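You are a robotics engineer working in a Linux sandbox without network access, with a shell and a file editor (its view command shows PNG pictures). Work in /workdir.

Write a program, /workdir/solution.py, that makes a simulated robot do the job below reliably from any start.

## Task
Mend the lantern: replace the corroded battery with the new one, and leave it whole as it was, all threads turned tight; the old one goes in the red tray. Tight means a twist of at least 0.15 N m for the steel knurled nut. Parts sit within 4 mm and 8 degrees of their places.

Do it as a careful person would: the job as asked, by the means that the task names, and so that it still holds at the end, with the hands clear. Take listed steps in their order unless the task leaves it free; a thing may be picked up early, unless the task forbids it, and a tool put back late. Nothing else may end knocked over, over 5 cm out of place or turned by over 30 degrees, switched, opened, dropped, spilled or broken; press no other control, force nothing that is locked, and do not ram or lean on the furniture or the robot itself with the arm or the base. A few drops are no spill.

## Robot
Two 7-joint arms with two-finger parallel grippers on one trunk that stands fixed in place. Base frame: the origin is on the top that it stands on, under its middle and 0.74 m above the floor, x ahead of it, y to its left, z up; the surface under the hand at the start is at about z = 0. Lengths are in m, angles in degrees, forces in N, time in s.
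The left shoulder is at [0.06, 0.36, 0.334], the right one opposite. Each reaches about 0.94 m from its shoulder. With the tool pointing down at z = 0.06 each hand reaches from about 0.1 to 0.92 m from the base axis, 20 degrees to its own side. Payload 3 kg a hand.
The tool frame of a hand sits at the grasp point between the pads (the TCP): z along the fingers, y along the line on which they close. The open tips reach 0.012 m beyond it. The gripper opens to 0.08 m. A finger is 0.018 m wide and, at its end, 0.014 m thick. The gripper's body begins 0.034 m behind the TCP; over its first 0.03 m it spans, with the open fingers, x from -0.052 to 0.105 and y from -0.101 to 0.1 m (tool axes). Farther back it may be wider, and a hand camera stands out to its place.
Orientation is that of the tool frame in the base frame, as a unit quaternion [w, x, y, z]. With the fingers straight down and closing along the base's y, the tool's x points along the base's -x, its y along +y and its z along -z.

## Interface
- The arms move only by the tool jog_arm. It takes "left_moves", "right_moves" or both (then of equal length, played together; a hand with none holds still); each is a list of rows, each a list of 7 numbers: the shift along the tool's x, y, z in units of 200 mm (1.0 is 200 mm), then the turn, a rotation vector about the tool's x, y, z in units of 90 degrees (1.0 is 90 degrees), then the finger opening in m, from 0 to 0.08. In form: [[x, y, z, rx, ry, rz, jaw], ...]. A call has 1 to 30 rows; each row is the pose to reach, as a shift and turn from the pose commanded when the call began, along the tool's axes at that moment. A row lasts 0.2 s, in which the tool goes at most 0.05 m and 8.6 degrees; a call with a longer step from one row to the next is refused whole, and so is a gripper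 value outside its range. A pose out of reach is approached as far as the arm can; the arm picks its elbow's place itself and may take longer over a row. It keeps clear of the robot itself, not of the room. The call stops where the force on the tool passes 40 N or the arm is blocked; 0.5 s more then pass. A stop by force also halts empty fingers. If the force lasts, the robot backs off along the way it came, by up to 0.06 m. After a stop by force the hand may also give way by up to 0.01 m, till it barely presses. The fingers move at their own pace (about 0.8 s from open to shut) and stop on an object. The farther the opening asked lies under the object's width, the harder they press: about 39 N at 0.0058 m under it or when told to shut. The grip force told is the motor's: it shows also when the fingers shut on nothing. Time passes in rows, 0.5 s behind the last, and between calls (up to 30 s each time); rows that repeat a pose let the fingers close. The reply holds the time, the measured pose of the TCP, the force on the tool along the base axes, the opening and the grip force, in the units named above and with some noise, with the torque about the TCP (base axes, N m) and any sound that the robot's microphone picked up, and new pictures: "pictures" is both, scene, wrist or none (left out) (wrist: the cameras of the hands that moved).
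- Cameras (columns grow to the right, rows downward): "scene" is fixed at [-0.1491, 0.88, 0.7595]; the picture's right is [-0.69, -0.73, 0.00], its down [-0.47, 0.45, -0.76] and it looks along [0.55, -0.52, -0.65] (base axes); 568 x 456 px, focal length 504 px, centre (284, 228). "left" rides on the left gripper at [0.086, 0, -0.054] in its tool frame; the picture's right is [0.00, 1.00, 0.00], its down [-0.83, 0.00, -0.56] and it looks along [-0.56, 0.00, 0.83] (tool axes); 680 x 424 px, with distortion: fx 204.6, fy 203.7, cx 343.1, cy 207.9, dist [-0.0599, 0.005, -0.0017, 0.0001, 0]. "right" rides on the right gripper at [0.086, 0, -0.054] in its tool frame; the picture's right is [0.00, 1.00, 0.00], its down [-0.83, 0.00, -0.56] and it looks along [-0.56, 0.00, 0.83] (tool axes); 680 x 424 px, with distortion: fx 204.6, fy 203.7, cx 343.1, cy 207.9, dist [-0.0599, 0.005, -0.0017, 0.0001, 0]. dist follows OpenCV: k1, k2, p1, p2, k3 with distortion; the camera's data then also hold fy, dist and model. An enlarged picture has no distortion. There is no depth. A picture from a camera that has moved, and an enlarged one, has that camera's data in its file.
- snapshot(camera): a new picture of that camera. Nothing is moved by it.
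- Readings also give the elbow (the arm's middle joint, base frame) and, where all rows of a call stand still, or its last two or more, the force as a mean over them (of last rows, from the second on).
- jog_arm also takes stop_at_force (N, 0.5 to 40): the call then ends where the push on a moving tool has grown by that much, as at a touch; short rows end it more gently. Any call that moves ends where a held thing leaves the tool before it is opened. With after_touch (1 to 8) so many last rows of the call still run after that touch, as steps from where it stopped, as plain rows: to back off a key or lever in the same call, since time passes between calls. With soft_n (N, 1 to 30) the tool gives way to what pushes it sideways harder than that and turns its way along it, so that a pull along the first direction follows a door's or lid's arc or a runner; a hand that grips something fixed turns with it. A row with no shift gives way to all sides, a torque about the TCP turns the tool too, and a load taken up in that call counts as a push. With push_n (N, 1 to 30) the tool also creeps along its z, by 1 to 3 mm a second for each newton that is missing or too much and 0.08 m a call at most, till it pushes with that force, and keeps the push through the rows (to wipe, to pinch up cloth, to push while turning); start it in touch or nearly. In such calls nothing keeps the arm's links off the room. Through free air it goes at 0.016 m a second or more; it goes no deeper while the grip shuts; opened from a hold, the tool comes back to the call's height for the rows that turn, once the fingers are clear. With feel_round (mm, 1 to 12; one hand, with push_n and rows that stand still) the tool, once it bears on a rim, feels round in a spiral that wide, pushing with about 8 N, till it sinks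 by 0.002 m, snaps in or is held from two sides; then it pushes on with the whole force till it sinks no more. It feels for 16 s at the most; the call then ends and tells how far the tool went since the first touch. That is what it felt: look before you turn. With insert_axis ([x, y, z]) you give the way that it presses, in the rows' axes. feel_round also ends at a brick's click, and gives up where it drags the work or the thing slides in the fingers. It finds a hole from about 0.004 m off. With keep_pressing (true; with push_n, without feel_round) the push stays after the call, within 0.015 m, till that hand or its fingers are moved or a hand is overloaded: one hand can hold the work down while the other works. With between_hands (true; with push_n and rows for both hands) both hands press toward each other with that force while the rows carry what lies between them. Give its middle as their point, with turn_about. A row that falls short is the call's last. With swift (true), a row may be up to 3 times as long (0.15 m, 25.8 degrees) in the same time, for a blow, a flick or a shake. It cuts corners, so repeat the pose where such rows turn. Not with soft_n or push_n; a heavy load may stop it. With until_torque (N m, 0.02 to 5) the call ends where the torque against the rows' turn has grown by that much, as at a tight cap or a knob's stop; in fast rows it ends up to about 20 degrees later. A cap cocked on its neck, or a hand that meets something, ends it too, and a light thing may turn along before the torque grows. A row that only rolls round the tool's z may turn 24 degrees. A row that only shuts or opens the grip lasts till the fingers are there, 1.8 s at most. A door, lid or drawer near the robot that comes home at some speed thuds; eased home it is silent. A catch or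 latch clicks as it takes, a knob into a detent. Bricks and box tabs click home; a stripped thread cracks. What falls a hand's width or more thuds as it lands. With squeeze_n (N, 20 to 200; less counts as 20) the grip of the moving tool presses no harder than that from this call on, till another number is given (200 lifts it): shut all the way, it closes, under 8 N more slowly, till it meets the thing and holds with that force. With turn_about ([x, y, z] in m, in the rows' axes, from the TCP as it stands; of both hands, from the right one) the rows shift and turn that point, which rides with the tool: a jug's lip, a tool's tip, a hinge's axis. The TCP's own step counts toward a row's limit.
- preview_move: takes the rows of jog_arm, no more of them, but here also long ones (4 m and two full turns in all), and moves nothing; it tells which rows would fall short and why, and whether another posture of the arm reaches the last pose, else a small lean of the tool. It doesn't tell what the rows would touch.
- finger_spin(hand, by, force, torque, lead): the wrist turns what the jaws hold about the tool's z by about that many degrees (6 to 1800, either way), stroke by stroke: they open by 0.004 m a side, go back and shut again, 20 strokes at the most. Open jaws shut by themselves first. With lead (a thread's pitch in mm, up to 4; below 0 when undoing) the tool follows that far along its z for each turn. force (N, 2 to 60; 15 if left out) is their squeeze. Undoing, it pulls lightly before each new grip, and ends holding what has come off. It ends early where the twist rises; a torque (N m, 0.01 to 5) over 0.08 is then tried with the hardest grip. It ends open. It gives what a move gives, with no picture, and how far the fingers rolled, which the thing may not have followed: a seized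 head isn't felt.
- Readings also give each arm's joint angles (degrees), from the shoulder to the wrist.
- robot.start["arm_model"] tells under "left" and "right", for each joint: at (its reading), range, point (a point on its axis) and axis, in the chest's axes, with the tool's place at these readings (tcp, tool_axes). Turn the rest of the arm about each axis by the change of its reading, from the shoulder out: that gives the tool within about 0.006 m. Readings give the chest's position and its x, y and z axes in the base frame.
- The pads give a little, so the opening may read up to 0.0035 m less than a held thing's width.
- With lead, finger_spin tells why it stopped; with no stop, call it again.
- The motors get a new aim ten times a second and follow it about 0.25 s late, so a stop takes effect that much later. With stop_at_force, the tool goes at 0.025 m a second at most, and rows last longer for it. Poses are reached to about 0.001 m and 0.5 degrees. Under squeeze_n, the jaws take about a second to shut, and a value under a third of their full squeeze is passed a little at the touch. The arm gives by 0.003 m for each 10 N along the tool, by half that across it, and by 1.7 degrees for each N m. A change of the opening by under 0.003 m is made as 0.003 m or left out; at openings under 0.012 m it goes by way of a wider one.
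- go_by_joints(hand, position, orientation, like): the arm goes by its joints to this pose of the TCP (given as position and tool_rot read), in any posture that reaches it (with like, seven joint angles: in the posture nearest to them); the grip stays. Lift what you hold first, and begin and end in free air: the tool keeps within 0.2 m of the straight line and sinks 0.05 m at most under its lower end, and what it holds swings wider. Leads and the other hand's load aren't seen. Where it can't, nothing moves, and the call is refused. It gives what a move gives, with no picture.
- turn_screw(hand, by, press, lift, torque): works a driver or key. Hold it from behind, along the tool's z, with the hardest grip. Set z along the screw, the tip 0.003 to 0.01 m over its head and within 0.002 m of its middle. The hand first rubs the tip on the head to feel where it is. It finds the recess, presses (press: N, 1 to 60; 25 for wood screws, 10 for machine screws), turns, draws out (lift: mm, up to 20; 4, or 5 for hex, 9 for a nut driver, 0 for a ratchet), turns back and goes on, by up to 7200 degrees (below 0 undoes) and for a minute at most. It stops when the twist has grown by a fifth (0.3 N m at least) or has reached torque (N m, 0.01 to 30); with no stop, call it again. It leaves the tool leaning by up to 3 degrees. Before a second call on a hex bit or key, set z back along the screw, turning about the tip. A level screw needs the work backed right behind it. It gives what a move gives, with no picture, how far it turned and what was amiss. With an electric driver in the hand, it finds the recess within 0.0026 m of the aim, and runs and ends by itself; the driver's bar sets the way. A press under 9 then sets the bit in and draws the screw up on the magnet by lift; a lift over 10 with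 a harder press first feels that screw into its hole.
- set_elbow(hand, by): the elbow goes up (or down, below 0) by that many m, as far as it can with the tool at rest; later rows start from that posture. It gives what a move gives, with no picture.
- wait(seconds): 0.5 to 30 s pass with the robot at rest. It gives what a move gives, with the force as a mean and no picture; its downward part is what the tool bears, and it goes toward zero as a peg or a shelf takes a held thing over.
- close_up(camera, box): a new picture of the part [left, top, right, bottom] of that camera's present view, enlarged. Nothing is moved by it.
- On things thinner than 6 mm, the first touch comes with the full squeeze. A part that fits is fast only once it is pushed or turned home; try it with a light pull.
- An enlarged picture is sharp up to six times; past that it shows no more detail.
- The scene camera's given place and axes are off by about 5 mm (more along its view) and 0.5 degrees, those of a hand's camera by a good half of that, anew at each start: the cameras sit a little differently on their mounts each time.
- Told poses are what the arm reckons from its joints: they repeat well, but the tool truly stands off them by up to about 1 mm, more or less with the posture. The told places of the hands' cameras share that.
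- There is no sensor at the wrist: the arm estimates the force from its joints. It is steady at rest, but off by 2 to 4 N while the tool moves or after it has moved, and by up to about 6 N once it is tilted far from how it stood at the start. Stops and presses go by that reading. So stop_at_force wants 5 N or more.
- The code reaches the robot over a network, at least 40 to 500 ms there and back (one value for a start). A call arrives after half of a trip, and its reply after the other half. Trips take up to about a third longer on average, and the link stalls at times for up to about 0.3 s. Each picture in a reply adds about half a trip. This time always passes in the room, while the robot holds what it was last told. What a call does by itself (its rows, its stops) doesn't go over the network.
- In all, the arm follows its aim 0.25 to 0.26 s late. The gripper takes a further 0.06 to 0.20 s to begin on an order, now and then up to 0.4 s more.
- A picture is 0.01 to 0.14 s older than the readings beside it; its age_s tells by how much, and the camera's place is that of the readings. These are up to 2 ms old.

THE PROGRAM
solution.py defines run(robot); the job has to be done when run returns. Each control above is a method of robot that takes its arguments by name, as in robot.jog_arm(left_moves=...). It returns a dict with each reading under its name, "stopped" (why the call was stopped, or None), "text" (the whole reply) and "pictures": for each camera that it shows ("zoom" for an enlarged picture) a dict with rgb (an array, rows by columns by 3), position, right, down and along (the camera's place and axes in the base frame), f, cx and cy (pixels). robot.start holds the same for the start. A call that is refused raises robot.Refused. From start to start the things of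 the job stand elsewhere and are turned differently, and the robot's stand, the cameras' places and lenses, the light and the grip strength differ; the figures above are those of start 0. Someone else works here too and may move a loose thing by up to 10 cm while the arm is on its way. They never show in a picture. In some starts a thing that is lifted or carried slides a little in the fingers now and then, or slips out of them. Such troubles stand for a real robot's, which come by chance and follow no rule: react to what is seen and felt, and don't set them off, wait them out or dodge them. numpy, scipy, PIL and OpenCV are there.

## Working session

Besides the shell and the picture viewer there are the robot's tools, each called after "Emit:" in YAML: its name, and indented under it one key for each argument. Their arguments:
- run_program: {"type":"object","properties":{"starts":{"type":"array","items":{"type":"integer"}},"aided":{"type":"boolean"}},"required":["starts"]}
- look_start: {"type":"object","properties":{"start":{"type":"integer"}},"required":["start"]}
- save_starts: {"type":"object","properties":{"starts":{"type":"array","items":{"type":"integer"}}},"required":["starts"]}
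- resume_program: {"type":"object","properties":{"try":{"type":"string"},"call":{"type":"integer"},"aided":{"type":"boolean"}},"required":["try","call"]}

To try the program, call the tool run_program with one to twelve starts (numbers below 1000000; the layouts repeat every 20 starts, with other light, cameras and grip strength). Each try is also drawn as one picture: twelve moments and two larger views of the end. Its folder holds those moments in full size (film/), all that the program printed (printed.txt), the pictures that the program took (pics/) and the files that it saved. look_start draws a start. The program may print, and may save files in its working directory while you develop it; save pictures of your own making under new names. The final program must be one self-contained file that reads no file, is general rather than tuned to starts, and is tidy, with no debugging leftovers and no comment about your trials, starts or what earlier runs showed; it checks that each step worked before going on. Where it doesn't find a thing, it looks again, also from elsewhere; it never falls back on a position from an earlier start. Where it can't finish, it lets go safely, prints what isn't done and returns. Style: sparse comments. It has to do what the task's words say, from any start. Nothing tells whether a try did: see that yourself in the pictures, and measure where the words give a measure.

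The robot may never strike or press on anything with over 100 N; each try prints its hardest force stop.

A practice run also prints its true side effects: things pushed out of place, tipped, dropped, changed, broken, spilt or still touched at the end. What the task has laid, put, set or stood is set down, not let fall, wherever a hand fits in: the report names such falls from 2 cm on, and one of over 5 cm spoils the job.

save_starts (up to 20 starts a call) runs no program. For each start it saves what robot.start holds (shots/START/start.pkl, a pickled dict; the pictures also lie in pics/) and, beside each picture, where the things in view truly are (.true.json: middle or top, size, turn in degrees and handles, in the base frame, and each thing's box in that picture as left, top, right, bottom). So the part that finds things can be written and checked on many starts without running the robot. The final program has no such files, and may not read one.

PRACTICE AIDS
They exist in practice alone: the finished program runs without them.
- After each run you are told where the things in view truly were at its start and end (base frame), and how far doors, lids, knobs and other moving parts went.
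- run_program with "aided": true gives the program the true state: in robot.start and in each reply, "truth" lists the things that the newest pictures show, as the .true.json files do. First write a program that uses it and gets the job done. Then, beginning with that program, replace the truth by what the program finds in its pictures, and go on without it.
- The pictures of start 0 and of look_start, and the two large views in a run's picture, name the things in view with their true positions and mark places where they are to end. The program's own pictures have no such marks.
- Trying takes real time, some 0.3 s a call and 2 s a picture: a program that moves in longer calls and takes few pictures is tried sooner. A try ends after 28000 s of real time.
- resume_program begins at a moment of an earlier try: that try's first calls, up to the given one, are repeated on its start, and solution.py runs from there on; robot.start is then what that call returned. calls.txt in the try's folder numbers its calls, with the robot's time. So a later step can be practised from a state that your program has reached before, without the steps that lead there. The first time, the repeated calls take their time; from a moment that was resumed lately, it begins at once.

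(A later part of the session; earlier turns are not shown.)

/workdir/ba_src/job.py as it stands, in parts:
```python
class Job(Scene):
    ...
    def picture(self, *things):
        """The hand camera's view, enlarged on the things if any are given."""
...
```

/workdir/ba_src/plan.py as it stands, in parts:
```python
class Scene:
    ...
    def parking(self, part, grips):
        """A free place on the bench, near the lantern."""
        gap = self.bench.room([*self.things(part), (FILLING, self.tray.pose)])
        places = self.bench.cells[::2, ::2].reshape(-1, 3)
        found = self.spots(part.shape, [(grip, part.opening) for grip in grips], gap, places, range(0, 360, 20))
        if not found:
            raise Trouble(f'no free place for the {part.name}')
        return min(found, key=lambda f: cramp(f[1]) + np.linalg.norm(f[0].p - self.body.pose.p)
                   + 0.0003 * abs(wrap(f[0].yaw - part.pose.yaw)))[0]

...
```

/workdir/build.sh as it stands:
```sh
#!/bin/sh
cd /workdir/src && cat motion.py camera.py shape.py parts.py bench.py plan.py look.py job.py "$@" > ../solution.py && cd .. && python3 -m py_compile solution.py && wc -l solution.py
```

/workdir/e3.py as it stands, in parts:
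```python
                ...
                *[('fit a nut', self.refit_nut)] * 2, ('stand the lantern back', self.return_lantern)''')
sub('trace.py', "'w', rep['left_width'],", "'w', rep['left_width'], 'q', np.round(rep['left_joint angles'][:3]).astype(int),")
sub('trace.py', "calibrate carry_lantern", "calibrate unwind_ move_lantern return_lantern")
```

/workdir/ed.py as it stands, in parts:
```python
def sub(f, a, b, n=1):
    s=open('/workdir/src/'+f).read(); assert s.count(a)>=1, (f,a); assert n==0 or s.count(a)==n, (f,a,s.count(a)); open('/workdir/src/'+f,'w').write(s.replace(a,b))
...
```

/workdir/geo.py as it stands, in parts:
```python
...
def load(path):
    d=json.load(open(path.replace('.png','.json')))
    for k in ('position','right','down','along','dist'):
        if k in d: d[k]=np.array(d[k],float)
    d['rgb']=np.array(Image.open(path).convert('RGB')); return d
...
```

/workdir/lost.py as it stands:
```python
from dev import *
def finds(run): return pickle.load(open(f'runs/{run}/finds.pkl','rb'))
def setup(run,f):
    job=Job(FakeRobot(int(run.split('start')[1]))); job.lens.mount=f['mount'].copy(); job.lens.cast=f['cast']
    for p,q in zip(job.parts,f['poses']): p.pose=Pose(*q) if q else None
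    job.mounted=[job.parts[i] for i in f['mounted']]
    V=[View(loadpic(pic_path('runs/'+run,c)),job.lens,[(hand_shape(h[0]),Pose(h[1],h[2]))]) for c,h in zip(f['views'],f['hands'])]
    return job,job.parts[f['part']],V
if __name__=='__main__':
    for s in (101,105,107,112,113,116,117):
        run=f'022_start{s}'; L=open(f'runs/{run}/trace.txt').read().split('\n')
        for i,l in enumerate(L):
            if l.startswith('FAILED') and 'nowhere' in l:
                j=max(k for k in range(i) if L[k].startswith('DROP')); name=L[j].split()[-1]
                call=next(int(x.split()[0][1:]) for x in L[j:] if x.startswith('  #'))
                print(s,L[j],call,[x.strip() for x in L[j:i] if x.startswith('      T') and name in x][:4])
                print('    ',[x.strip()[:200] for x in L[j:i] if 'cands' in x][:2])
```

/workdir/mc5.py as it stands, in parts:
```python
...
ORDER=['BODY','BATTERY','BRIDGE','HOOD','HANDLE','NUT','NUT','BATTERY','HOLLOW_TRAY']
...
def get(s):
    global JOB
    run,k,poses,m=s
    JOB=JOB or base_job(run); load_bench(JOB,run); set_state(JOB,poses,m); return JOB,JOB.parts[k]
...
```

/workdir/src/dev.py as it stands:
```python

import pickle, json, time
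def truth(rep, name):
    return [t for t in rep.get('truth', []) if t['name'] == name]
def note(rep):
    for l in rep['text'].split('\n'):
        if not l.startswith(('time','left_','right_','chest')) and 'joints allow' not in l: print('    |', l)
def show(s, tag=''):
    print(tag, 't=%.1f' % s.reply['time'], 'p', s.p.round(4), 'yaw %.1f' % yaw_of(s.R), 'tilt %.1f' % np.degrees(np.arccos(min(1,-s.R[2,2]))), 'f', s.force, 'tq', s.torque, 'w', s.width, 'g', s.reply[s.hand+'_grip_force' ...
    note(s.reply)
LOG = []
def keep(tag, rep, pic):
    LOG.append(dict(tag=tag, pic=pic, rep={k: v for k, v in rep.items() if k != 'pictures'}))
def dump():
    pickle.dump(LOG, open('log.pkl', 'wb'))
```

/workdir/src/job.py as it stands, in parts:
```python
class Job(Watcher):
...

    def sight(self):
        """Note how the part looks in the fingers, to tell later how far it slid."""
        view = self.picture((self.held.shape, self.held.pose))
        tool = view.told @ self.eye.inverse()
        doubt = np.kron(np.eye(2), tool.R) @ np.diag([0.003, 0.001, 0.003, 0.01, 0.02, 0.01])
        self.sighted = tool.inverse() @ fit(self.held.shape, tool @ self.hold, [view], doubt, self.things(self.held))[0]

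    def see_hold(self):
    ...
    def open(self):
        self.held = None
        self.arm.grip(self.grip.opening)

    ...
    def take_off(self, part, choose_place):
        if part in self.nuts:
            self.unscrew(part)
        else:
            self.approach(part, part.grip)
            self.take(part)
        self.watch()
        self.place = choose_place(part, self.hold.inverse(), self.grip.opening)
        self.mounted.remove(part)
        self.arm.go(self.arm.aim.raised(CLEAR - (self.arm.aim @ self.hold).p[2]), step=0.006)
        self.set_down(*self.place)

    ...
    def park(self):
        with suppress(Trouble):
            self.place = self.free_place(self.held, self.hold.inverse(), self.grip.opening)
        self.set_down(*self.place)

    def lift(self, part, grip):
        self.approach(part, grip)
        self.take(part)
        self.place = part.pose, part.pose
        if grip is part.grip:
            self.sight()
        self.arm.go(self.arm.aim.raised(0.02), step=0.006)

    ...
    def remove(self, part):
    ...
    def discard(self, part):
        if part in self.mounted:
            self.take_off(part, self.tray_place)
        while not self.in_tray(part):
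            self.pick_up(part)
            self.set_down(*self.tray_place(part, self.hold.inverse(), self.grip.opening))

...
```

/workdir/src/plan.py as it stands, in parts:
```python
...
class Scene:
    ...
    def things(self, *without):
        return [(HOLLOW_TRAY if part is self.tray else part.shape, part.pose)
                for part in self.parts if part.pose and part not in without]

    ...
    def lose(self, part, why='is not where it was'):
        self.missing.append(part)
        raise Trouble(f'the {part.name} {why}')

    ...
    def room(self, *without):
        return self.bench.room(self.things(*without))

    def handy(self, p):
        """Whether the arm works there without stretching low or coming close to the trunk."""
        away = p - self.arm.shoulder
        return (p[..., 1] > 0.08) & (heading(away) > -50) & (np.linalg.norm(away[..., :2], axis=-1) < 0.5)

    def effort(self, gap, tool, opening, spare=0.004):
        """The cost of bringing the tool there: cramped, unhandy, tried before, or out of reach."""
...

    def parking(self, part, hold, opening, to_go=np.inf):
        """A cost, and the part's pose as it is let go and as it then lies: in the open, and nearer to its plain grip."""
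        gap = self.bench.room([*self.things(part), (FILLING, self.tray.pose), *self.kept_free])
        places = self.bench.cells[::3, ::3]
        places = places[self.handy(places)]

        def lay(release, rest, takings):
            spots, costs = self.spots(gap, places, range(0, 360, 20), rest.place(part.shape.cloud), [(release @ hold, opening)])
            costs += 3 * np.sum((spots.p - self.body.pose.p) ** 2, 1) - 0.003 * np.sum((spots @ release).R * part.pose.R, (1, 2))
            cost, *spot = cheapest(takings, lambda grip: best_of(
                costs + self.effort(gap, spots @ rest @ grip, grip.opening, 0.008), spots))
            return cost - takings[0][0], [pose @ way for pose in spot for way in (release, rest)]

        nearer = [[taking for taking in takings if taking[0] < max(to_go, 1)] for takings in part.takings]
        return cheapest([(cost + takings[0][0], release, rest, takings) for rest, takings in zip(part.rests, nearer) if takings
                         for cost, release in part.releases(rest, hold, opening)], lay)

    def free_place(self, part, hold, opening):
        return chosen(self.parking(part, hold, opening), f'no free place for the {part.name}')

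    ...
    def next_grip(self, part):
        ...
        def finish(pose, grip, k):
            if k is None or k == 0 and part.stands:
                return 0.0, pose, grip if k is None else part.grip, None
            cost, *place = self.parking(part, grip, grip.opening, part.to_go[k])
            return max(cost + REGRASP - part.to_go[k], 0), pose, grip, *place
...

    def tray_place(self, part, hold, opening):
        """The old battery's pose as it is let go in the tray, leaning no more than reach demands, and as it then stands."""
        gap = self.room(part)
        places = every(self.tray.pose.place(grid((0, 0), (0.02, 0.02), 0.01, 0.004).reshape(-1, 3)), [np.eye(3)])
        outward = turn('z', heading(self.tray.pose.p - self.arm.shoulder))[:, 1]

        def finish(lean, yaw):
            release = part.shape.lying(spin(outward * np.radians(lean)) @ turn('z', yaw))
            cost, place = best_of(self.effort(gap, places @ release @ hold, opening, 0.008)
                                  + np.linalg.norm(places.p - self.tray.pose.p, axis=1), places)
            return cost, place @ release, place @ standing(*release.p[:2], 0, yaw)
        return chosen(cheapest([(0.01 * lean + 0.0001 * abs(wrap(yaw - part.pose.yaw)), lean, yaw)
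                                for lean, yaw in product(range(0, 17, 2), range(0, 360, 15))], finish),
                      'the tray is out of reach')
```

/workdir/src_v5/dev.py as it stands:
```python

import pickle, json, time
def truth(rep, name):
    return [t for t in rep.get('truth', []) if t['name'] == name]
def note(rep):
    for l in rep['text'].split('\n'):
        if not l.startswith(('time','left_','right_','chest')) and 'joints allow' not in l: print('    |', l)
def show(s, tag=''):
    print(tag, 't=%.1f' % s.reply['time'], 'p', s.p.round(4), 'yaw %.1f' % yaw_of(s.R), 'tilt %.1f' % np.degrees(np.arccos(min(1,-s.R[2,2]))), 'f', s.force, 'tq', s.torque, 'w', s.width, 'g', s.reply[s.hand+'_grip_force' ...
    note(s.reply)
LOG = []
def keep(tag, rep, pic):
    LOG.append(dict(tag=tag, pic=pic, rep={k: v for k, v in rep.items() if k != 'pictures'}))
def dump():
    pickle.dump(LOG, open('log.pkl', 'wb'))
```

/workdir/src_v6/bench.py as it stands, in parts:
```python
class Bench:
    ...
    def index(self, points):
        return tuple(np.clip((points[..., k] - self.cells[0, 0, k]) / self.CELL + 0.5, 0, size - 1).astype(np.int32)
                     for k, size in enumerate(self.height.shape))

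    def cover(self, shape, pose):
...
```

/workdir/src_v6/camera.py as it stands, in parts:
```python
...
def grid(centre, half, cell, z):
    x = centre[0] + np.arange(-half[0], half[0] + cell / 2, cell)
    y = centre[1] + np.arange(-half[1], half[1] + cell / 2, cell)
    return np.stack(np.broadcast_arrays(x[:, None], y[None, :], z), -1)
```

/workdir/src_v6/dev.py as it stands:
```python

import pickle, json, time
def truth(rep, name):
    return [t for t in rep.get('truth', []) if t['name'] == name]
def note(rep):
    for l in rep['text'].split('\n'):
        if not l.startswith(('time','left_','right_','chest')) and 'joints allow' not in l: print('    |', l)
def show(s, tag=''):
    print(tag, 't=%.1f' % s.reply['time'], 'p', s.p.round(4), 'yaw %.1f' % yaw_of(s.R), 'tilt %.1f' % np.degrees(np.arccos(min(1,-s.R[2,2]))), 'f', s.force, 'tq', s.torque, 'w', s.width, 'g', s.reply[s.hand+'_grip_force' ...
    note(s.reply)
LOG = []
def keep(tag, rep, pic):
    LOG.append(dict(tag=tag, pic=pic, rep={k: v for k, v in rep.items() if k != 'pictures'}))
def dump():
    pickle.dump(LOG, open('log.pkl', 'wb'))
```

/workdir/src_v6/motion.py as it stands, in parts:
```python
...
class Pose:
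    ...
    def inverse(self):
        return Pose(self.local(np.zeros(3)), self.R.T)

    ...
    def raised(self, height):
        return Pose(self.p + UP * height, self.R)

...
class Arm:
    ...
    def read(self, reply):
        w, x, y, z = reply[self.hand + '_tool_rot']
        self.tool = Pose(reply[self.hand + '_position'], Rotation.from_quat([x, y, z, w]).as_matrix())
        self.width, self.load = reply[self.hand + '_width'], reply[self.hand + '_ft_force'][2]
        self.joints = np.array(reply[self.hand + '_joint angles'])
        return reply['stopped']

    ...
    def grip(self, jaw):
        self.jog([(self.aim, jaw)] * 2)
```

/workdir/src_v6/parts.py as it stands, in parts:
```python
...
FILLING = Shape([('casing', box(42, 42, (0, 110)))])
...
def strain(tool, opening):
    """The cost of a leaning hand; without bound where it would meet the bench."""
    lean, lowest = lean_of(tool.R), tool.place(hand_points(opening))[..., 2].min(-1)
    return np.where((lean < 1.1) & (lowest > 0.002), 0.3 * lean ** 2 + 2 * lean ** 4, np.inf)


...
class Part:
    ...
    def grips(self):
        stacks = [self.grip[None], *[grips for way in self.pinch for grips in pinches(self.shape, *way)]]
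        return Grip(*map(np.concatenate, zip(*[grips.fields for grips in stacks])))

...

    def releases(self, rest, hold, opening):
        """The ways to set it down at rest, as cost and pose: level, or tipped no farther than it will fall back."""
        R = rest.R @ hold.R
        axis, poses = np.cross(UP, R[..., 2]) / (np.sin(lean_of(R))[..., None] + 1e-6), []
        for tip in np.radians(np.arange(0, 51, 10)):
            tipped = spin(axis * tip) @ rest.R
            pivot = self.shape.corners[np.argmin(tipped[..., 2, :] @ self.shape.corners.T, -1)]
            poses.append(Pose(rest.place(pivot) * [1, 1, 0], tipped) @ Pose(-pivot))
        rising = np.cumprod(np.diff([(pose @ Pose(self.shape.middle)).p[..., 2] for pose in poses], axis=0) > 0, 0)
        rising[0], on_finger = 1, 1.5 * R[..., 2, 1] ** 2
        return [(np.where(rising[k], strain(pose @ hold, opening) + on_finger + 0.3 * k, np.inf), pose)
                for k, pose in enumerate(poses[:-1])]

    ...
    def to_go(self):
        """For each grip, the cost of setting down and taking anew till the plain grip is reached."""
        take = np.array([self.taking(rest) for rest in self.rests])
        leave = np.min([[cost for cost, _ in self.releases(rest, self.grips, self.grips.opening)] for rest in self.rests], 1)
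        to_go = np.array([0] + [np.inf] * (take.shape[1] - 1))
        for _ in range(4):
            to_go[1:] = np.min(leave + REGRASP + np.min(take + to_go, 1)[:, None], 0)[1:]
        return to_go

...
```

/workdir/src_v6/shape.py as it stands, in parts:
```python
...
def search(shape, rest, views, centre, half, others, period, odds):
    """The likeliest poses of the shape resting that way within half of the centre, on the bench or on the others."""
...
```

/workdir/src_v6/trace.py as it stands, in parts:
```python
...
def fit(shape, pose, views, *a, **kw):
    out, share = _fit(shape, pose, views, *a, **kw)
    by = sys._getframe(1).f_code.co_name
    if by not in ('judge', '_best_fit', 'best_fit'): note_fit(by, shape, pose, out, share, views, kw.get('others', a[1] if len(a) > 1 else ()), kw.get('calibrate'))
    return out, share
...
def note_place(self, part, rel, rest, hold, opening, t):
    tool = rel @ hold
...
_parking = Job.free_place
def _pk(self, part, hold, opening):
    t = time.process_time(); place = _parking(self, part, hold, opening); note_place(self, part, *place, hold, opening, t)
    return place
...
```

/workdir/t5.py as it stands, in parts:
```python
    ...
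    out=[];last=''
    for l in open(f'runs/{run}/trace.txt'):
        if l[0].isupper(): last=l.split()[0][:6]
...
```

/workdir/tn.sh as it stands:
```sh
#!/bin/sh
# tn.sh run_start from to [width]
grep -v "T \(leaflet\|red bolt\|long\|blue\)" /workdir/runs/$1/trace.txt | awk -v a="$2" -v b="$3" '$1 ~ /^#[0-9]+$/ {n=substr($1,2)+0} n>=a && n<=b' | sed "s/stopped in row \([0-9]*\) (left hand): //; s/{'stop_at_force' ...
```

```bash
cd /workdir && cat mc5.py lost.py | cut -c1-220 | head -70
```

```text
from lost import *
import sys, dev
from multiprocessing import Pool
def base_job(run):
    k=int(run.split('start')[1]); job=Job(FakeRobot(k)); load_bench(job,run); return job
def load_bench(job,run):
    st=FakeRobot(int(run.split('start')[1])).start; job.arm=Arm(type('R',(),{'start':st})(),'left')
    b=Bench.__new__(Bench); b.cells=grid(job.arm.shoulder[:2] + [0.3, 0.0], (0.36, 0.55), b.CELL, 0.0); b.height=pickle.load(open(f'runs/{run}/height.pkl','rb')); job.bench=b
ORDER=['BODY','BATTERY','BRIDGE','HOOD','HANDLE','NUT','NUT','BATTERY','HOLLOW_TRAY']
def states(run):
    F=pickle.load(open(f'runs/{run}/fits.pkl','rb')); out={}
    for f in F:
        if f['by'] not in('see','sight') or len(f['others'])!=8 or f['out'][0][2]>0.003 or f['shape'] in('TRAY',): continue
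        names=[o[0] for o in f['others']]
        ks=[k for k in range(1,8) if ORDER[k]==f['shape'] and ORDER[:k]+ORDER[k+1:]==names]
        if not ks or ks[-1]==1: continue
        k=ks[-1]; poses=[(p,R) for _,p,R in f['others']]; poses.insert(k,f['out'])
        m=tuple(i for i in range(1,8) if np.linalg.norm((poses[i][0]-poses[0][0])[:2])<0.05)
        out[k,m,f['by']=='sight' and 7 not in m and k==7]=(k,poses,m)
    return list(out.values())
def set_state(job,poses,m):
    for p,q in zip(job.parts,poses): p.pose=Pose(*q)
    job.mounted=[job.parts[i] for i in m]; job.tight=[]
def sample(runs,n,seed=0):
    rng=np.random.default_rng(seed); S=[]; job=base_job(runs[0])
    for run in runs:
        load_bench(job,run)
        for k,poses,m in states(run):
            set_state(job,poses,m); part=job.parts[k]; h=np.max([job.bench.height,*[job.bench.cover(*t) for t in job.things(part)]],0)
            a,b=[(q.p-job.arm.shoulder)[:2] for q in (job.body.pose,part.pose)]; got=0
            while got<n:
                t=np.clip(rng.uniform(-0.1,1.25),0,1); r=np.hypot(*a)*(1-t)+np.hypot(*b)*t; an=heading(a)*(1-t)+heading(b)*t
                xy=job.arm.shoulder[:2]+turn('z',an)[:2,0]*r+rng.normal(0,0.04,2)
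                rest=part.rests[0 if rng.random()<(0.1 if k==7 else 0.35) else rng.integers(1,len(part.rests))]
                pose=standing(*xy,0,rng.uniform(0,360))@rest; c=job.bench.cover(part.shape,pose)>0
                if np.all(h[c]<0.0045) and h[c].min()>0: pose=pose.raised(0.004)
                elif np.any(h[c]>0): continue
                P=list(poses); P[k]=(pose.p,pose.R); S.append((run,k,P,m)); got+=1
    return S
JOB=None
def get(s):
    global JOB
    run,k,poses,m=s
    JOB=JOB or base_job(run); load_bench(JOB,run); set_state(JOB,poses,m); return JOB,JOB.parts[k]
def chain(s):
    job,part=get(s); log=[]
    for n in range(8):
        t=time.process_time()
        try: g,place=job.next_grip(part)
        except Trouble: return ('park%d' if job.in_reach(part) else 'reach%d')%n,log
        t=time.process_time()-t
        if g is part.grip: return 'ok%d'%n,log
        if place:
            rel,rest=place; log.append(('re',rel.apart(rest)[1],np.degrees(lean_of((rel@g).R)),rest.p,t,float(job.effort(job.room(part),part.pose@g,g.opening)))); part.pose=rest
        else:
            tool=part.pose@g; y=tool.R[:,1]
            sk=min((0,15,-15,30,-30),key=lambda k:-max(np.abs((turn('z',k)@part.pose.R).T@y))if part not in job.nuts or abs((part.pose.R.T@y)[2])>0.7 else abs((turn('z',k)@part.pose.R)[:,2]@y))
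            c=Pose(tool.p); log.append(('sk',sk,0,tool.p,t,float(job.effort(job.room(part),tool,g.opening)))); part.pose=c.turned(sk)@c.inverse()@part.pose
    return 'loop',log
def table(S,R):
    from collections import Counter
    for name in ('NUT','HANDLE','HOOD','BRIDGE','BATTERY'):
        c=Counter(r[0] for s,r in zip(S,R) if ORDER[s[1]]==name); print(name,sorted(c.items()))
    print('ok %.3f'%np.mean([r[0].startswith('ok') for r in R]),flush=True)
if __name__=='__main__':
    S=pickle.load(open('S5.pkl','rb'))
    t=time.time(); R=Pool(2).map(chain,S); pickle.dump(R,open('R5b.pkl','wb')); table(S,R); print(time.time()-t,'max cpu',max(l[4] for r in R for l in r[1]))
from dev import *
def finds(run): return pickle.load(open(f'runs/{run}/finds.pkl','rb'))
def setup(run,f):
```

```bash
cd /workdir && cat > t24.py <<'EOF'
from mc5 import *
def state_at(run,call):
    F=pickle.load(open(f'runs/{run}/fits.pkl','rb'))
    f=[f for f in F if f['by']=='see' and len(f['others'])==8 and f['call']<=call][-1]
    names=[o[0] for o in f['others']]
    k=[k for k in range(1,8) if ORDER[k]==f['shape'] and ORDER[:k]+ORDER[k+1:]==names][-1]
    poses=[(p,R) for _,p,R in f['others']]; poses.insert(k,f['out'])
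    return run,k,poses,tuple(i for i in range(1,8) if np.linalg.norm((poses[i][0]-poses[0][0])[:2])<0.05)
def draw(job,part):
    h=np.max([job.bench.height,*[job.bench.cover(*t) for t in job.things()]],0)
    img=cv2.applyColorMap((np.sqrt(h/0.28)*255).astype(np.uint8),cv2.COLORMAP_JET); img[h==0]=255
    img[(h==0)&~job.handy(job.bench.cells)]=200
    gap=job.bench.room([*job.things(part),(FILLING,job.tray.pose)])
    spots,costs=job.spots(gap,job.bench.cells.reshape(-1,3),range(0,360,20),part.shape.cloud,[(part.grip,part.grip.opening)])
    img[job.bench.index(spots.p)]=(150,0,150); img[job.bench.index(spots.p[costs<2])]=(0,150,150);img[job.bench.index(spots.p[costs<1])]=(0,160,0)
    return cv2.resize(img[::-1,::-1],None,fx=3,fy=3,interpolation=0)
if __name__=='__main__':
    I=[]
    for run,word in (('035_start178','TAKE_OFF contact'),('031_start172','TAKE_OFF hood')):
        import re
        call=int(re.search(r'#(\d+) snapshot',open(f'runs/{run}/trace.txt').read().split(word)[1])[1])
        job,part=get(state_at(run,call)); print(part.name); I.append(draw(job,part))
    cv2.imwrite('v/park.png',np.hstack(I))
EOF
./build.sh && python3 t24.py
```

```text
1601 solution.py
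contact bridge
hood
```

View /workdir/v/park.png

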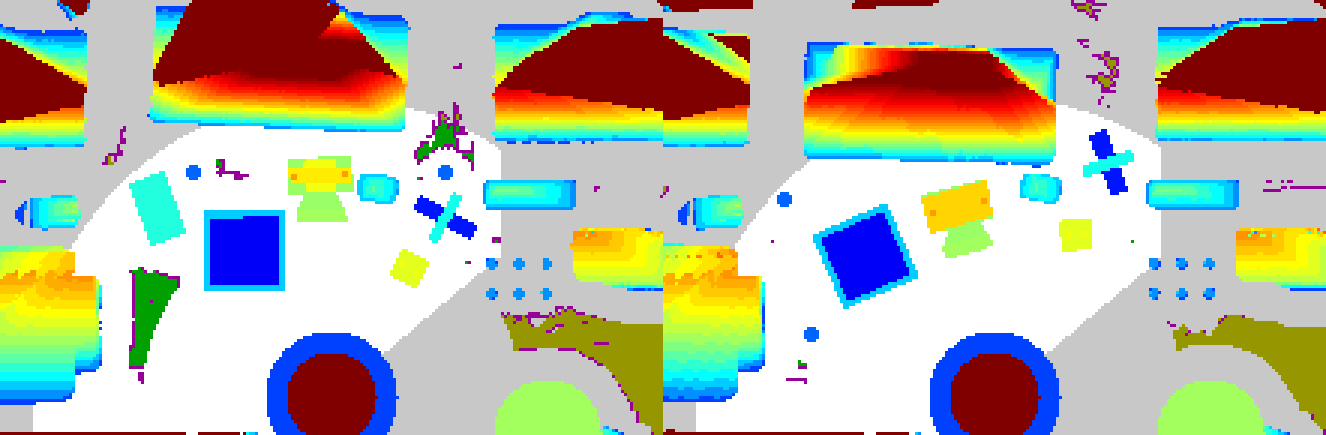

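```bash
cd /workdir && cat > t25.py <<'EOF'
from t24 import *
job,part=get(state_at('035_start178',191))
for dz in (0,-0.0005,-0.0008,-0.0012):
    hold=part.grip.raised(dz)
    r=job.parking(part,hold,part.grip.opening); print(dz,r[0],[p.p for p in (r[1] if len(r)>1 else [])], strain(hold,part.grip.opening))
EOF
python3 t25.py; grep -n "TAKE_OFF hood" -A26 runs/031_start172/trace.txt | cut -c1-150 | tail -18
```

```text
0 0.4475328573626484 [array([0.495 , 0.1701, 0.    ]), array([0.495 , 0.1701, 0.    ])] 0.0
-0.0005 inf [] inf
-0.0008 inf [] inf
-0.0012 inf [] inf
245-  #177 snapshot 
246-    parking [0.0899 0.68   0.    ] rest 0 tip 0 lean 0 cz 0.0 effort 5.76 0.5s
247-  #178 t431 jog15  [0.3771, 0.4207, 0.2022] yaw -75.6 tilt 0.3 f [-0.2, 0.7, -0.7] tz 0.23 w 0.058 q [-15 -28   4]  
248-SET_DOWN t431
249-  #179 t438 jog30  [0.1277, 0.6734, 0.2153] yaw 156.0 tilt 0.3 f [-0.8, 0.1, -0.2] tz 0.21 w 0.058 q [-91 -31  16]  
250-  #180 t440 jog3  [0.0893, 0.6796, 0.2153] yaw -179.7 tilt 0.1 f [-1.4, 0.4, -0.4] tz 0.2 w 0.058 q [-99 -31  17]  
251-  #181 t446 jog4 {'stop_at_force': 15} [0.0894, 0.6796, 0.0802] yaw -179.8 tilt 0.1 f [-0.2, 0.1, -0.7] tz 0.24 w 0.058 q [-104    0   20]  
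252-  #182 t450 jog18 {'stop_at_force': 6} [0.0894, 0.6798, 0.0403] yaw -179.8 tilt 0.1 f [-0.6, 1.4, -0.1] tz 0.31 w 0.058 q [-90  11   2] STOP stopp
253-  #183 t451 jog2  [0.0894, 0.6799, 0.0402] yaw -179.8 tilt 0.1 f [-0.4, 1.4, -0.4] tz 0.3 w 0.07 q [-90  11   2]  
254-  #184 t453 jog4  [0.0896, 0.6793, 0.1004] yaw -179.8 tilt 0.2 f [0.4, 0.7, -1.4] tz 0.15 w 0.07 q [-96  -6  13]  
255-  #185 close_up [196, 108, 490, 291]
256-    fit HOOD see [0.0898 0.6797 0.    ] yaw -179.8 tilt 0.0 moved [-0.1 -0.3  0. ] 0.2 share 1.00 
257-REMOVE contact bridge t453
258-TAKE_OFF contact bridge t453
259-  #186 t460 jog30  [0.3627, 0.4697, 0.1782] yaw -43.9 tilt 0.3 f [-1.0, 1.7, 0.7] tz 0.2 w 0.0309 q [-21 -23   2]  
260-  #187 t462 jog4  [0.3771, 0.4207, 0.1801] yaw -75.8 tilt 0.1 f [-0.9, 0.9, -0.1] tz 0.03 w 0.0309 q [-10 -24   0]  
261-  #188 t462 jog1 {'stop_at_force': 15} [0.3771, 0.421, 0.1802] yaw -75.6 tilt 0.2 f [-0.9, 1.0, -0.1] tz 0.02 w 0.0309 q [-10 -24   0]  
262-  #189 close_up [147, 92, 491, 306]
```

```bash
cd /workdir && python3 - <<'EOF'
from ed import *
sub('parts.py', "def releases(self, rest, hold, opening):", "def releases(self, rest, grip):")
sub('parts.py', "R = rest.R @ hold.R", "R = rest.R @ grip.R")
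sub('parts.py', "strain(pose @ hold, opening) + on_finger", "strain(pose @ grip, grip.opening) + on_finger")
sub('parts.py', "self.releases(rest, self.grips, self.grips.opening)", "self.releases(rest, self.grips)")
sub('plan.py', "def parking(self, part, hold, opening, to_go=np.inf):", "def parking(self, part, hold, to_go=np.inf):")
sub('plan.py', "[(release @ hold, opening)])", "[(release @ hold, hold.opening)])")
sub('plan.py', "part.releases(rest, hold, opening)", "part.releases(rest, hold)")
sub('plan.py', "def free_place(self, part, hold, opening):", "def free_place(self, part, hold):")
sub('plan.py', "self.parking(part, hold, opening), f'no", "self.parking(part, hold), f'no")
sub('plan.py', "self.parking(part, grip, grip.opening, part.to_go[k])", "self.parking(part, grip, part.to_go[k])")
sub('plan.py', "def tray_place(self, part, hold, opening):", "def tray_place(self, part, hold):")
sub('plan.py', "places @ release @ hold, opening, 0.008)", "places @ release @ hold, hold.opening, 0.008)")
sub('job.py', "choose_place(part, self.hold.inverse(), self.grip.opening)", "choose_place(part, self.grip)")
sub('job.py', "self.free_place(self.held, self.hold.inverse(), self.grip.opening)", "self.free_place(self.held, self.grip)")
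sub('job.py', "self.tray_place(part, self.hold.inverse(), self.grip.opening)", "self.tray_place(part, self.grip)")
sub('job.py', """        view = self.picture((self.held.shape, self.held.pose))
        tool = view.told @ self.eye.inverse()
        doubt = np.kron(np.eye(2), tool.R) @ np.diag([0.003, 0.001, 0.003, 0.01, 0.02, 0.01])
        self.sighted = tool.inverse() @ fit(self.held.shape, tool @ self.hold, [view], doubt, self.things(self.held))[0]
""", """        view = self.picture((part.shape, part.pose))
        tool = view.told @ self.eye.inverse()
        doubt = np.kron(np.eye(2), tool.R) @ np.diag([0.003, 0.001, 0.003, 0.01, 0.02, 0.01])
        pose, share = fit(part.shape, tool @ self.hold, [view], doubt, self.things(part))
        if share < 0.55:
            self.open()
            self.lose(part)
        self.sighted = tool.inverse() @ pose
""")
sub('job.py', "def sight(self):", "def sight(self, part):")
sub('job.py', "self.sight()", "self.sight(part)")
sub('trace.py', """def _pk(self, part, hold, opening):
    t = time.process_time(); place = _parking(self, part, hold, opening); note_place(self, part, *place, hold, opening, t)""", """def _pk(self, part, hold):
    t = time.process_time(); place = _parking(self, part, hold); note_place(self, part, *place, hold, hold.opening, t)""")
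EOF
./build.sh; cat > t26.py <<'EOF'
from t24 import *
import glob,re
def one(run):
    T=open(f'runs/{run}/trace.txt').read()
    call=int(re.search(r'#(\d+) close_up',T.split('TAKE_OFF nut')[1])[1])
    out=run[-3:]
    for reserve in (0,1,2):
        job,part=get(state_at(run,call)); job.tried=[]; job.kept_free=[]
        for big in (job.hood,job.handle)[:reserve]: job.kept_free.append((big.shape,job.free_place(big,big.grip)[1]))
        out+=' |'
        for part in (*job.nuts,job.handle,job.hood,job.bridge):
            job.kept_free=[t for t in job.kept_free if t[0] is not part.shape]
            try: rel,rest=job.free_place(part,part.grip)
            except Trouble: out+=' none'; continue
            job.mounted.remove(part); part.pose=rest
            out+=' %.2f'%job.effort(job.room(part),rest@part.grip,part.grip.opening)
    return out
if __name__=='__main__':
    runs=[r[5:] for r in sorted(glob.glob('runs/03[15]_*')+glob.glob('runs/029_*'))]
    for r in Pool(2).imap(one,runs): print(r)
EOF
python3 t26.py
```

```text
1605 solution.py
152 | 0.01 0.13 0.01 0.31 0.51 | 0.01 0.16 0.13 0.06 0.51 | 0.16 0.21 0.00 0.06 5.76
153 | 0.00 0.00 0.01 0.00 0.00 | 0.01 0.00 0.00 0.00 0.06 | 0.01 0.00 0.01 0.00 0.00
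154 | 0.00 0.00 0.01 0.00 0.00 | 0.00 0.00 0.00 0.00 0.00 | 0.00 0.00 0.00 0.00 0.00
155 | 0.00 0.00 0.01 0.00 0.11 | 0.04 0.06 0.01 0.01 0.01 | 0.01 0.11 0.01 0.00 0.31
158 | 0.01 0.00 0.03 0.00 0.00 | 0.00 0.00 0.00 0.02 0.06 | 0.00 0.00 0.00 0.02 0.00
159 | 0.00 0.00 0.01 0.00 0.01 | 0.00 0.00 0.00 0.00 0.03 | 0.00 0.01 0.00 0.00 0.16
161 | 0.00 0.06 0.00 0.01 0.16 | 0.01 0.02 0.16 0.00 0.03 | 0.06 0.16 0.00 0.00 0.51
162 | 0.01 0.00 0.00 0.00 0.06 | 0.00 0.03 0.13 0.00 0.46 | 0.00 0.06 0.00 0.00 0.31
163 | 0.00 0.00 0.00 0.16 0.31 | 0.00 0.00 0.01 0.01 0.31 | 0.00 0.02 0.00 0.06 0.31
164 | 0.00 0.00 0.00 0.00 0.01 | 0.00 0.01 0.00 0.00 0.34 | 0.01 0.06 0.00 0.00 0.01
165 | 0.00 0.00 0.06 0.00 0.01 | 0.00 0.00 0.00 0.00 0.11 | 0.00 0.01 0.00 0.00 0.21
166 | 0.00 0.00 0.00 0.00 0.21 | 0.00 0.11 0.00 0.00 0.31 | 0.13 0.34 0.00 0.00 0.31
167 | 0.00 0.00 0.00 0.00 0.31 | 0.01 0.01 0.06 0.00 0.31 | 0.01 0.21 0.00 0.00 0.31
168 | 0.00 0.01 0.00 0.00 0.13 | 0.00 0.01 0.01 0.00 0.06 | 0.01 0.00 0.00 0.00 0.16
169 | 0.00 0.00 0.00 0.00 0.04 | 0.00 0.02 0.00 0.00 0.06 | 0.00 0.01 0.00 0.00 0.31
170 | 0.00 0.00 0.00 0.03 0.01 | 0.00 0.06 0.06 0.00 0.01 | 0.01 0.16 0.00 0.00 0.51
171 | 0.02 0.01 0.16 0.00 0.11 | 0.01 0.11 0.16 0.03 5.76 | 0.01 0.11 0.16 0.03 5.76
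172 | 0.01 0.16 0.02 0.13 0.51 | 0.01 0.16 0.13 0.13 0.51 | 0.16 0.21 0.01 0.13 5.76
173 | 0.00 0.00 0.06 0.00 0.01 | 0.01 0.01 0.00 0.00 0.06 | 0.01 0.00 0.01 0.00 0.00
174 | 0.00 0.00 0.01 0.00 0.04 | 0.00 0.00 0.00 0.00 0.04 | 0.00 0.00 0.00 0.00 0.11
175 | 0.00 0.00 0.01 0.01 0.11 | 0.04 0.06 0.01 0.01 0.01 | 0.01 0.11 0.01 0.00 0.31
176 | 0.01 0.01 0.00 0.00 0.06 | 0.01 0.06 0.01 0.00 0.01 | 0.01 0.06 0.01 0.00 0.31
177 | 0.00 0.00 0.00 0.13 0.21 | 0.00 0.06 0.04 0.00 0.31 | 0.16 0.16 0.00 0.00 0.31
178 | 0.00 0.00 0.03 0.00 0.03 | 0.00 0.00 0.00 0.00 0.04 | 0.00 0.00 0.00 0.00 0.00
```

```bash
cd /workdir && python3 - <<'EOF'
from ed import *
sub('plan.py', """        places = self.bench.cells[::3, ::3]
        places = places[self.handy(places)]
""", """        places = grid(self.arm.shoulder + [0.22, 0, 0], (0.28, 0.5), STEP if hold is part.grip else 0.015, 0.0)
        places = places[self.handy(places)]
""")
s=open('t26.py').read()
s=s.replace("for reserve in (0,1,2):","for step in (0.015,0.01,0.007):\n        Job.parking.__globals__['STEP']=step; reserve=0; t=time.process_time()").replace("    return out\nif","        out+=' %.0fs'%(time.process_time()-t)\n    return out\nif")
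open('t26.py','w').write(s)
EOF
./build.sh; python3 t26.py
```

```text
1605 solution.py
152 | 0.06 0.13 0.06 0.11 0.31 2s | 0.00 0.06 0.02 0.13 0.31 1s | 0.01 0.06 0.04 0.16 0.31 2s
153 | 0.00 0.01 0.03 0.00 0.00 3s | 0.00 0.00 0.01 0.00 0.00 2s | 0.00 0.00 0.01 0.00 0.00 3s
154 | 0.00 0.00 0.00 0.00 0.00 1s | 0.00 0.00 0.00 0.00 0.06 2s | 0.00 0.00 0.00 0.00 0.00 3s
155 | 0.00 0.00 0.00 0.13 0.06 1s | 0.01 0.00 0.00 0.00 0.06 1s | 0.00 0.00 0.00 0.00 0.01 3s
158 | 0.00 0.00 0.00 0.00 0.03 1s | 0.00 0.00 0.00 0.00 0.00 2s | 0.00 0.00 0.00 0.00 0.00 3s
159 | 0.00 0.00 0.00 0.13 0.06 1s | 0.01 0.00 0.00 0.00 0.00 1s | 0.00 0.00 0.00 0.00 0.01 3s
161 | 0.00 0.03 0.00 0.16 0.04 1s | 0.00 0.02 0.00 0.06 0.04 1s | 0.00 0.00 0.00 0.06 0.13 3s
162 | 0.00 0.00 0.00 0.01 0.16 1s | 0.00 0.00 0.00 0.01 0.13 1s | 0.00 0.00 0.00 0.02 0.11 3s
163 | 0.00 0.01 0.00 0.11 0.27 1s | 0.00 0.00 0.01 0.04 0.34 1s | 0.00 0.00 0.01 0.01 0.34 3s
164 | 0.00 0.03 0.00 0.00 0.01 1s | 0.00 0.00 0.00 0.00 0.01 1s | 0.00 0.01 0.00 0.00 0.01 3s
165 | 0.01 0.00 0.03 0.00 0.00 1s | 0.00 0.00 0.01 0.00 0.01 1s | 0.00 0.00 0.01 0.00 0.01 3s
166 | 0.00 0.00 0.00 0.27 0.00 1s | 0.00 0.00 0.00 0.00 0.21 1s | 0.00 0.00 0.00 0.06 0.31 2s
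167 | 0.01 0.00 0.01 0.00 0.13 1s | 0.00 0.00 0.01 0.00 0.00 1s | 0.00 0.00 0.03 0.04 0.16 3s
168 | 0.00 0.00 0.00 0.02 0.16 1s | 0.00 0.00 0.00 0.01 0.00 2s | 0.00 0.00 0.00 0.00 0.00 3s
169 | 0.00 0.01 0.00 0.02 0.01 1s | 0.00 0.00 0.01 0.01 0.04 1s | 0.00 0.00 0.00 0.00 0.02 3s
170 | 0.01 0.00 0.01 0.06 0.06 1s | 0.00 0.00 0.00 0.02 0.00 1s | 0.00 0.00 0.00 0.02 0.01 2s
171 | 0.04 0.06 0.04 0.13 0.46 1s | 0.02 0.01 0.03 0.02 0.06 1s | 0.01 0.01 0.04 0.00 0.16 2s
172 | 0.06 0.13 0.06 0.06 0.31 0s | 0.00 0.06 0.06 0.06 0.31 1s | 0.06 0.01 0.06 0.16 0.31 2s
173 | 0.00 0.01 0.01 0.00 0.00 1s | 0.00 0.00 0.01 0.00 0.00 1s | 0.00 0.00 0.00 0.00 0.00 3s
174 | 0.00 0.00 0.00 0.00 0.00 1s | 0.00 0.00 0.00 0.00 0.00 1s | 0.00 0.00 0.00 0.00 0.00 3s
175 | 0.01 0.00 0.01 0.01 0.06 1s | 0.01 0.00 0.00 0.01 0.06 1s | 0.00 0.00 0.00 0.01 0.01 2s
176 | 0.00 0.04 0.06 0.06 0.06 1s | 0.01 0.00 0.01 0.16 0.11 1s | 0.00 0.00 0.04 0.00 0.06 2s
177 | 0.00 0.00 0.00 0.04 0.21 1s | 0.00 0.00 0.00 0.01 0.27 1s | 0.00 0.00 0.00 0.01 0.21 2s
178 | 0.00 0.01 0.00 0.00 0.00 1s | 0.00 0.01 0.03 0.00 0.00 2s | 0.00 0.00 0.00 0.06 0.01 3s
```

```bash
cd /workdir && python3 - <<'EOF'
from ed import *
sub('plan.py', """        places = grid(self.arm.shoulder + [0.22, 0, 0], (0.28, 0.5), STEP if hold is part.grip else 0.015, 0.0)
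""", """        places = self.bench.cells[::2, ::2]
""")
EOF
./build.sh; ./tn.sh 035_start174 265 470 150 | grep -v "^  #\|FREE_HAND\|RECOVER\|^LIFT\|^SET_DOWN\|^EXAMINE\|T \(orange\|new\|corr\|lantern\|steel\|red\)" | cut -c1-110; echo; ./tn.sh 035_start177 313 400 150 | grep -v "^  #\|FREE_HAND\|RECOVER\|^LIFT\|^SET_DOWN\|^EXAMINE\|T \(orange\|new\|corr\|contact\|lantern hood\|steel\|red\)" | cut -c1-110
```

```text
1605 solution.py
!! Trouble slip
LOOK_ON_LANTERN contact bridge t646
SEE_ON_STUDS contact bridge t649
      T contact bridge (0.341, 0.277, 0.006, 52.0, 0)
    fit BRIDGE see_on_studs [0.3754 0.4094 0.1469] yaw -83.5 tilt 0.6 moved [ 0.2 -0.1 41.9] -0.2 share 0.33 
    cands lantern half 0.025 1.1s [0.47 0.78 r0 [352 407  73]] [0.10 0.25 r0 [354 413  73]] [0.07 0.23 r0 [351
FIND contact bridge t663
    cands contact bridge half 0.13 2.4s [0.41 0.86 r3 [342 278   6]] [0.39 0.91 r0 [342 277   6]] [0.30 0.70 r
    cands contact bridge half 0.025 2.3s [0.43 0.65 r3 [342 277   6]] [0.40 0.69 r0 [342 277   6]] [0.25 0.42 
REFIT contact bridge t701
PICK_UP contact bridge t701
SET_RIGHT contact bridge t701
    grip skew [-24.  -0.  -6.] w 0.0270 lean 40 effort 0.16 0.3s
SQUARE_UP contact bridge t701
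    fit BRIDGE see [0.3419 0.2769 0.012 ] yaw 51.9 tilt 180.0 moved [-0.2 -0.3  0. ] -0.1 share 1.00 
      T contact bridge (0.337, 0.284, 0.006, 68.0, 0)
    cands contact bridge half 0.025 2.3s [0.54 0.87 r3 [338 284   6]] [0.46 0.86 r0 [337 284   6]] [0.27 0.51 
    grip regrasp [-24.   0.  -6.] w 0.0194 lean 40 effort 1.13 0.5s
    parking [0.3253 0.1661 0.0486] rest 1 tip 0 lean 50 cz 0.0 effort 0.00 0.5s
    fit BRIDGE see [0.337  0.2839 0.012 ] yaw 68.2 tilt 180.0 moved [-0.5 -0.1  0. ] -0.0 share 1.00 
      T contact bridge (0.33, 0.171, 0.049, 130.0, 90)
    fit BRIDGE see [0.3266 0.167  0.0486] yaw 40.3 tilt 90.0 moved [1.3 0.9 0. ] 0.3 share 0.97 
    cands contact bridge half 0.025 1.7s [0.63 0.88 r1 [331 171  49]] [0.63 0.88 r1 [331 171  49]] [0.59 0.83 
    grip regrasp [-31.   0.   2.] w 0.0194 lean 30 effort 0.00 1.5s
    parking [0.3149 0.17   0.    ] rest 0 tip 30 lean 30 cz 0.0 effort 0.00 1.6s
    fit BRIDGE see [0.3353 0.1745 0.0486] yaw -139.4 tilt 90.0 moved [-0.3  0.1  0. ] 0.8 share 0.98 
      T contact bridge (0.307, 0.172, 0.006, 160.0, 0)
    fit BRIDGE see [0.3072 0.1729 0.    ] yaw 159.7 tilt 0.0 moved [-7.7  2.9  0. ] -0.3 share 0.99 
    cands contact bridge half 0.025 2.0s [0.64 0.93 r3 [308 173   6]] [0.62 0.93 r0 [308 173   6]] [0.44 0.73 
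    grip regrasp [-5.  0. -6.] w 0.0194 lean 40 effort 0.65 0.4s
    parking [0.2653 0.1661 0.0486] rest 1 tip 0 lean 50 cz 0.0 effort 0.01 0.4s
    fit BRIDGE see [0.3071 0.173  0.012 ] yaw 159.6 tilt 180.0 moved [-0.9  0.3  0. ] -0.1 share 0.99 
      T contact bridge (0.27, 0.171, 0.049, -50.0, 90)
    fit BRIDGE see [0.2667 0.1672 0.0486] yaw 37.0 tilt 90.0 moved [1.4 1.1 0. ] -3.0 share 0.98 
    cands contact bridge half 0.025 1.8s [0.66 0.92 r1 [271 171  49]] [0.66 0.92 r1 [271 171  49]] [0.60 0.84 
    grip regrasp [-33.   0.   6.] w 0.0194 lean 50 effort 0.00 0.8s
    parking [0.3149 0.17   0.    ] rest 0 tip 20 lean 20 cz 0.0 effort 0.04 0.8s
    fit BRIDGE see [0.2754 0.1746 0.0486] yaw -139.5 tilt 90.0 moved [ 0.1 -0.1  0. ] 0.1 share 0.97 
      T contact bridge (0.309, 0.171, 0.006, 160.0, 0)
    fit BRIDGE see [0.3099 0.1715 0.    ] yaw 160.0 tilt 0.0 moved [-5.   1.5  0. ] -0.0 share 0.99 
    cands contact bridge half 0.025 2.3s [0.65 0.95 r3 [310 171   6]] [0.60 0.95 r0 [310 171   6]] [0.46 0.75 
    grip regrasp [-37.   0.  -4.] w 0.0194 lean 10 effort 0.00 1.6s
    parking [0.2849 0.23   0.012 ] rest 3 tip 20 lean 10 cz 0.0 effort 0.00 1.6s
    fit BRIDGE see [0.3102 0.1711 0.012 ] yaw -20.0 tilt 180.0 moved [-0.1 -0.4  0. ] -0.0 share 1.00 
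      T contact bridge (0.285, 0.225, 0.006, -81.0, 0)
    fit BRIDGE see [0.2861 0.2245 0.012 ] yaw 99.1 tilt 180.0 moved [ 1.2 -5.5  0. ] -0.9 share 0.99 
    cands contact bridge half 0.025 2.5s [0.65 0.95 r3 [287 225   6]] [0.64 0.94 r0 [287 225   6]] [0.41 0.70 
    grip regrasp [-5.  0. -6.] w 0.0194 lean 40 effort 0.00 0.5s
    parking [0.2653 0.1661 0.0486] rest 1 tip 0 lean 50 cz 0.0 effort 0.01 0.5s
    fit BRIDGE see [0.2862 0.2249 0.012 ] yaw 99.0 tilt 180.0 moved [-0.4  0.   0. ] -0.1 share 1.00 
      T contact bridge (0.27, 0.17, 0.049, -139.0, 90)
    fit BRIDGE see [0.2662 0.166  0.0486] yaw 43.1 tilt 90.0 moved [ 0.9 -0.2  0. ] 3.1 share 0.99 
    cands contact bridge half 0.025 1.8s [0.65 0.90 r1 [270 170  49]] [0.64 0.89 r1 [270 170  49]] [0.59 0.82 
    grip regrasp [-19.   0.  12.] w 0.0194 lean 50 effort 0.00 0.8s
    parking [0.3149 0.155  0.    ] rest 0 tip 20 lean 20 cz 0.0 effort 0.00 0.8s
    fit BRIDGE see [0.2753 0.1738 0.0486] yaw -138.2 tilt 90.0 moved [0.3 0.1 0. ] 1.7 share 0.99 
      T contact bridge (0.308, 0.155, 0.006, 0.0, 0)
    fit BRIDGE see [0.3087 0.1545 0.    ] yaw -179.9 tilt 0.0 moved [-6.2 -0.5  0. ] 0.1 share 1.00 
    cands contact bridge half 0.025 2.3s [0.52 0.79 r0 [309 155   6]] [0.49 0.76 r3 [309 155   6]] [0.29 0.55 
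!! Trouble the contact bridge does not come to stand
REFIT contact bridge t1084
PICK_UP contact bridge t1084
SET_RIGHT contact bridge t1084
    grip plain [ 0.  0. 14.] w 0.0194 lean 0 effort 0.13 0.2s
    fit BRIDGE see [0.3084 0.1548 0.    ] yaw -179.9 tilt 0.0 moved [-0.5 -0.4  0. ] 0.1 share 0.99 
      T contact bridge (0.308, 0.156, 0.006, 1.0, 0)
    fit BRIDGE sight [0.3084 0.1555 0.0004] yaw -179.3 tilt 0.4 moved [0.5 0.2 0.5] 0.1 share 0.99 
PUT_ON contact bridge t1102
      T contact bridge (0.38, 0.364, 0.168, 97.0, 0)
    fit BRIDGE see_hold [0.3803 0.3643 0.1624] yaw -83.1 tilt 0.6 moved [ 0.   0.  -0.2] 0.0 share 0.94 
    fit BODY fit_lantern [0.3753 0.4094 0.    ] yaw -83.3 tilt 0.0 moved [0.  0.1 0. ] -0.2 share 0.85 
    slide [-0.   0.   0.2]
      T contact bridge (0.375, 0.41, 0.111, 97.0, 0)
    fit BODY fit_lantern [0.3753 0.4093 0.    ] yaw -83.4 tilt 0.0 moved [-0. -0.  0.] -0.1 share 0.86 
    fit BRIDGE see [0.3756 0.4098 0.105 ] yaw -83.2 tilt 0.0 moved [0.3 0.4 0. ] 0.2 share 0.95 
REFIT hood t1121
PICK_UP hood t1121
SET_RIGHT hood t1121
    grip plain [ 0.  0. 40.] w 0.0580 lean 0 effort 0.00 0.1s
    fit HOOD see [0.4496 0.65   0.    ] yaw 0.2 tilt 0.0 moved [-0.4  0.3  0. ] -0.0 share 0.99 

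!! Trouble slip
LOOK_ON_LANTERN handle t660
SEE_ON_STUDS handle t663
      T lantern handle (0.469, 0.549, 0.023, -32.0, 169)
    fit HANDLE see_on_studs [0.3639 0.4658 0.1403] yaw -73.4 tilt 1.3 moved [ 0.5  0.3 15.3] 0.1 share 0.34 
    cands lantern half 0.025 1.3s [0.56 0.78 r0 [341 459  73]] [0.24 0.45 r0 [337 472  73]] [0.24 0.41 r0 [346
FIND handle t676
    cands handle half 0.13 1.8s [0.34 0.48 r4 [468 550  22]] [0.26 0.43 r0 [464 556  22]] [0.23 0.36 r1 [470 5
    cands handle half 0.025 2.0s [0.32 0.45 r4 [465 552  22]] [0.20 0.30 r1 [473 546  21]] [0.19 0.32 r0 [466 
REFIT handle t711
PICK_UP handle t711
SET_RIGHT handle t711
    grip regrasp [-21.   0.  -1.] w 0.0237 lean 11 effort 0.65 0.3s
    parking [0.3108 0.1791 0.0379] rest 1 tip 10 lean 30 cz 0.0 effort 0.01 0.3s
    fit HANDLE see [0.4655 0.5507 0.0443] yaw 147.9 tilt 168.8 moved [ 1.  -0.9  0. ] -0.0 share 0.82 
      T lantern handle (0.304, 0.172, 0.022, -139.0, 139)
    fit HANDLE see [0.3136 0.1808 0.0379] yaw 41.0 tilt 140.0 moved [2.8 1.7 0. ] 1.0 share 0.76 
    cands handle half 0.025 2.1s [0.64 0.75 r1 [303 172  21]] [0.17 0.26 r0 [311 169  22]] [0.16 0.27 r4 [308 
    grip regrasp [-42.   0.   3.] w 0.0237 lean 50 effort 0.21 0.5s
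    parking [0.345 0.215 0.   ] rest 0 tip 40 lean 50 cz 0.0 effort 0.27 0.5s
    fit HANDLE see [0.3176 0.1845 0.0379] yaw 41.0 tilt 140.0 moved [3.4 2.8 0. ] 0.1 share 0.70 
!! Trouble the handle does not reach the bench
PARK t786
    parking [0.345 0.215 0.   ] rest 0 tip 40 lean 50 cz 0.0 effort 0.16 0.1s
      T lantern handle (0.348, 0.238, 0.022, -100.0, 0)
    fit HANDLE see [0.3463 0.2266 0.    ] yaw 79.8 tilt 0.0 moved [ 1.3 11.6  0. ] -0.2 share 0.37 
!! Trouble the handle is not where it was
FIND handle t800
    cands handle half 0.13 1.6s [0.64 0.83 r0 [348 238  22]] [0.24 0.41 r1 [344 237  21]] [0.24 0.40 r1 [347 2
    cands handle half 0.025 1.7s [0.65 0.83 r0 [348 238  22]] [0.18 0.29 r1 [347 237  21]] [0.14 0.23 r1 [354 
REFIT handle t829
PICK_UP handle t829
SET_RIGHT handle t829
    grip plain [ 0.  0. 38.] w 0.0160 lean 0 effort 0.06 0.0s
    fit HANDLE see [0.3482 0.2383 0.    ] yaw 79.8 tilt 0.0 moved [0.3 0.1 0. ] -0.1 share 0.97 
      T lantern handle (0.349, 0.238, 0.022, -100.0, 0)
    fit HANDLE sight [0.3484 0.2384 0.0003] yaw 80.2 tilt 0.2 moved [ 0.7 -0.3  0.2] 0.1 share 0.98 
PUT_ON handle t848
```

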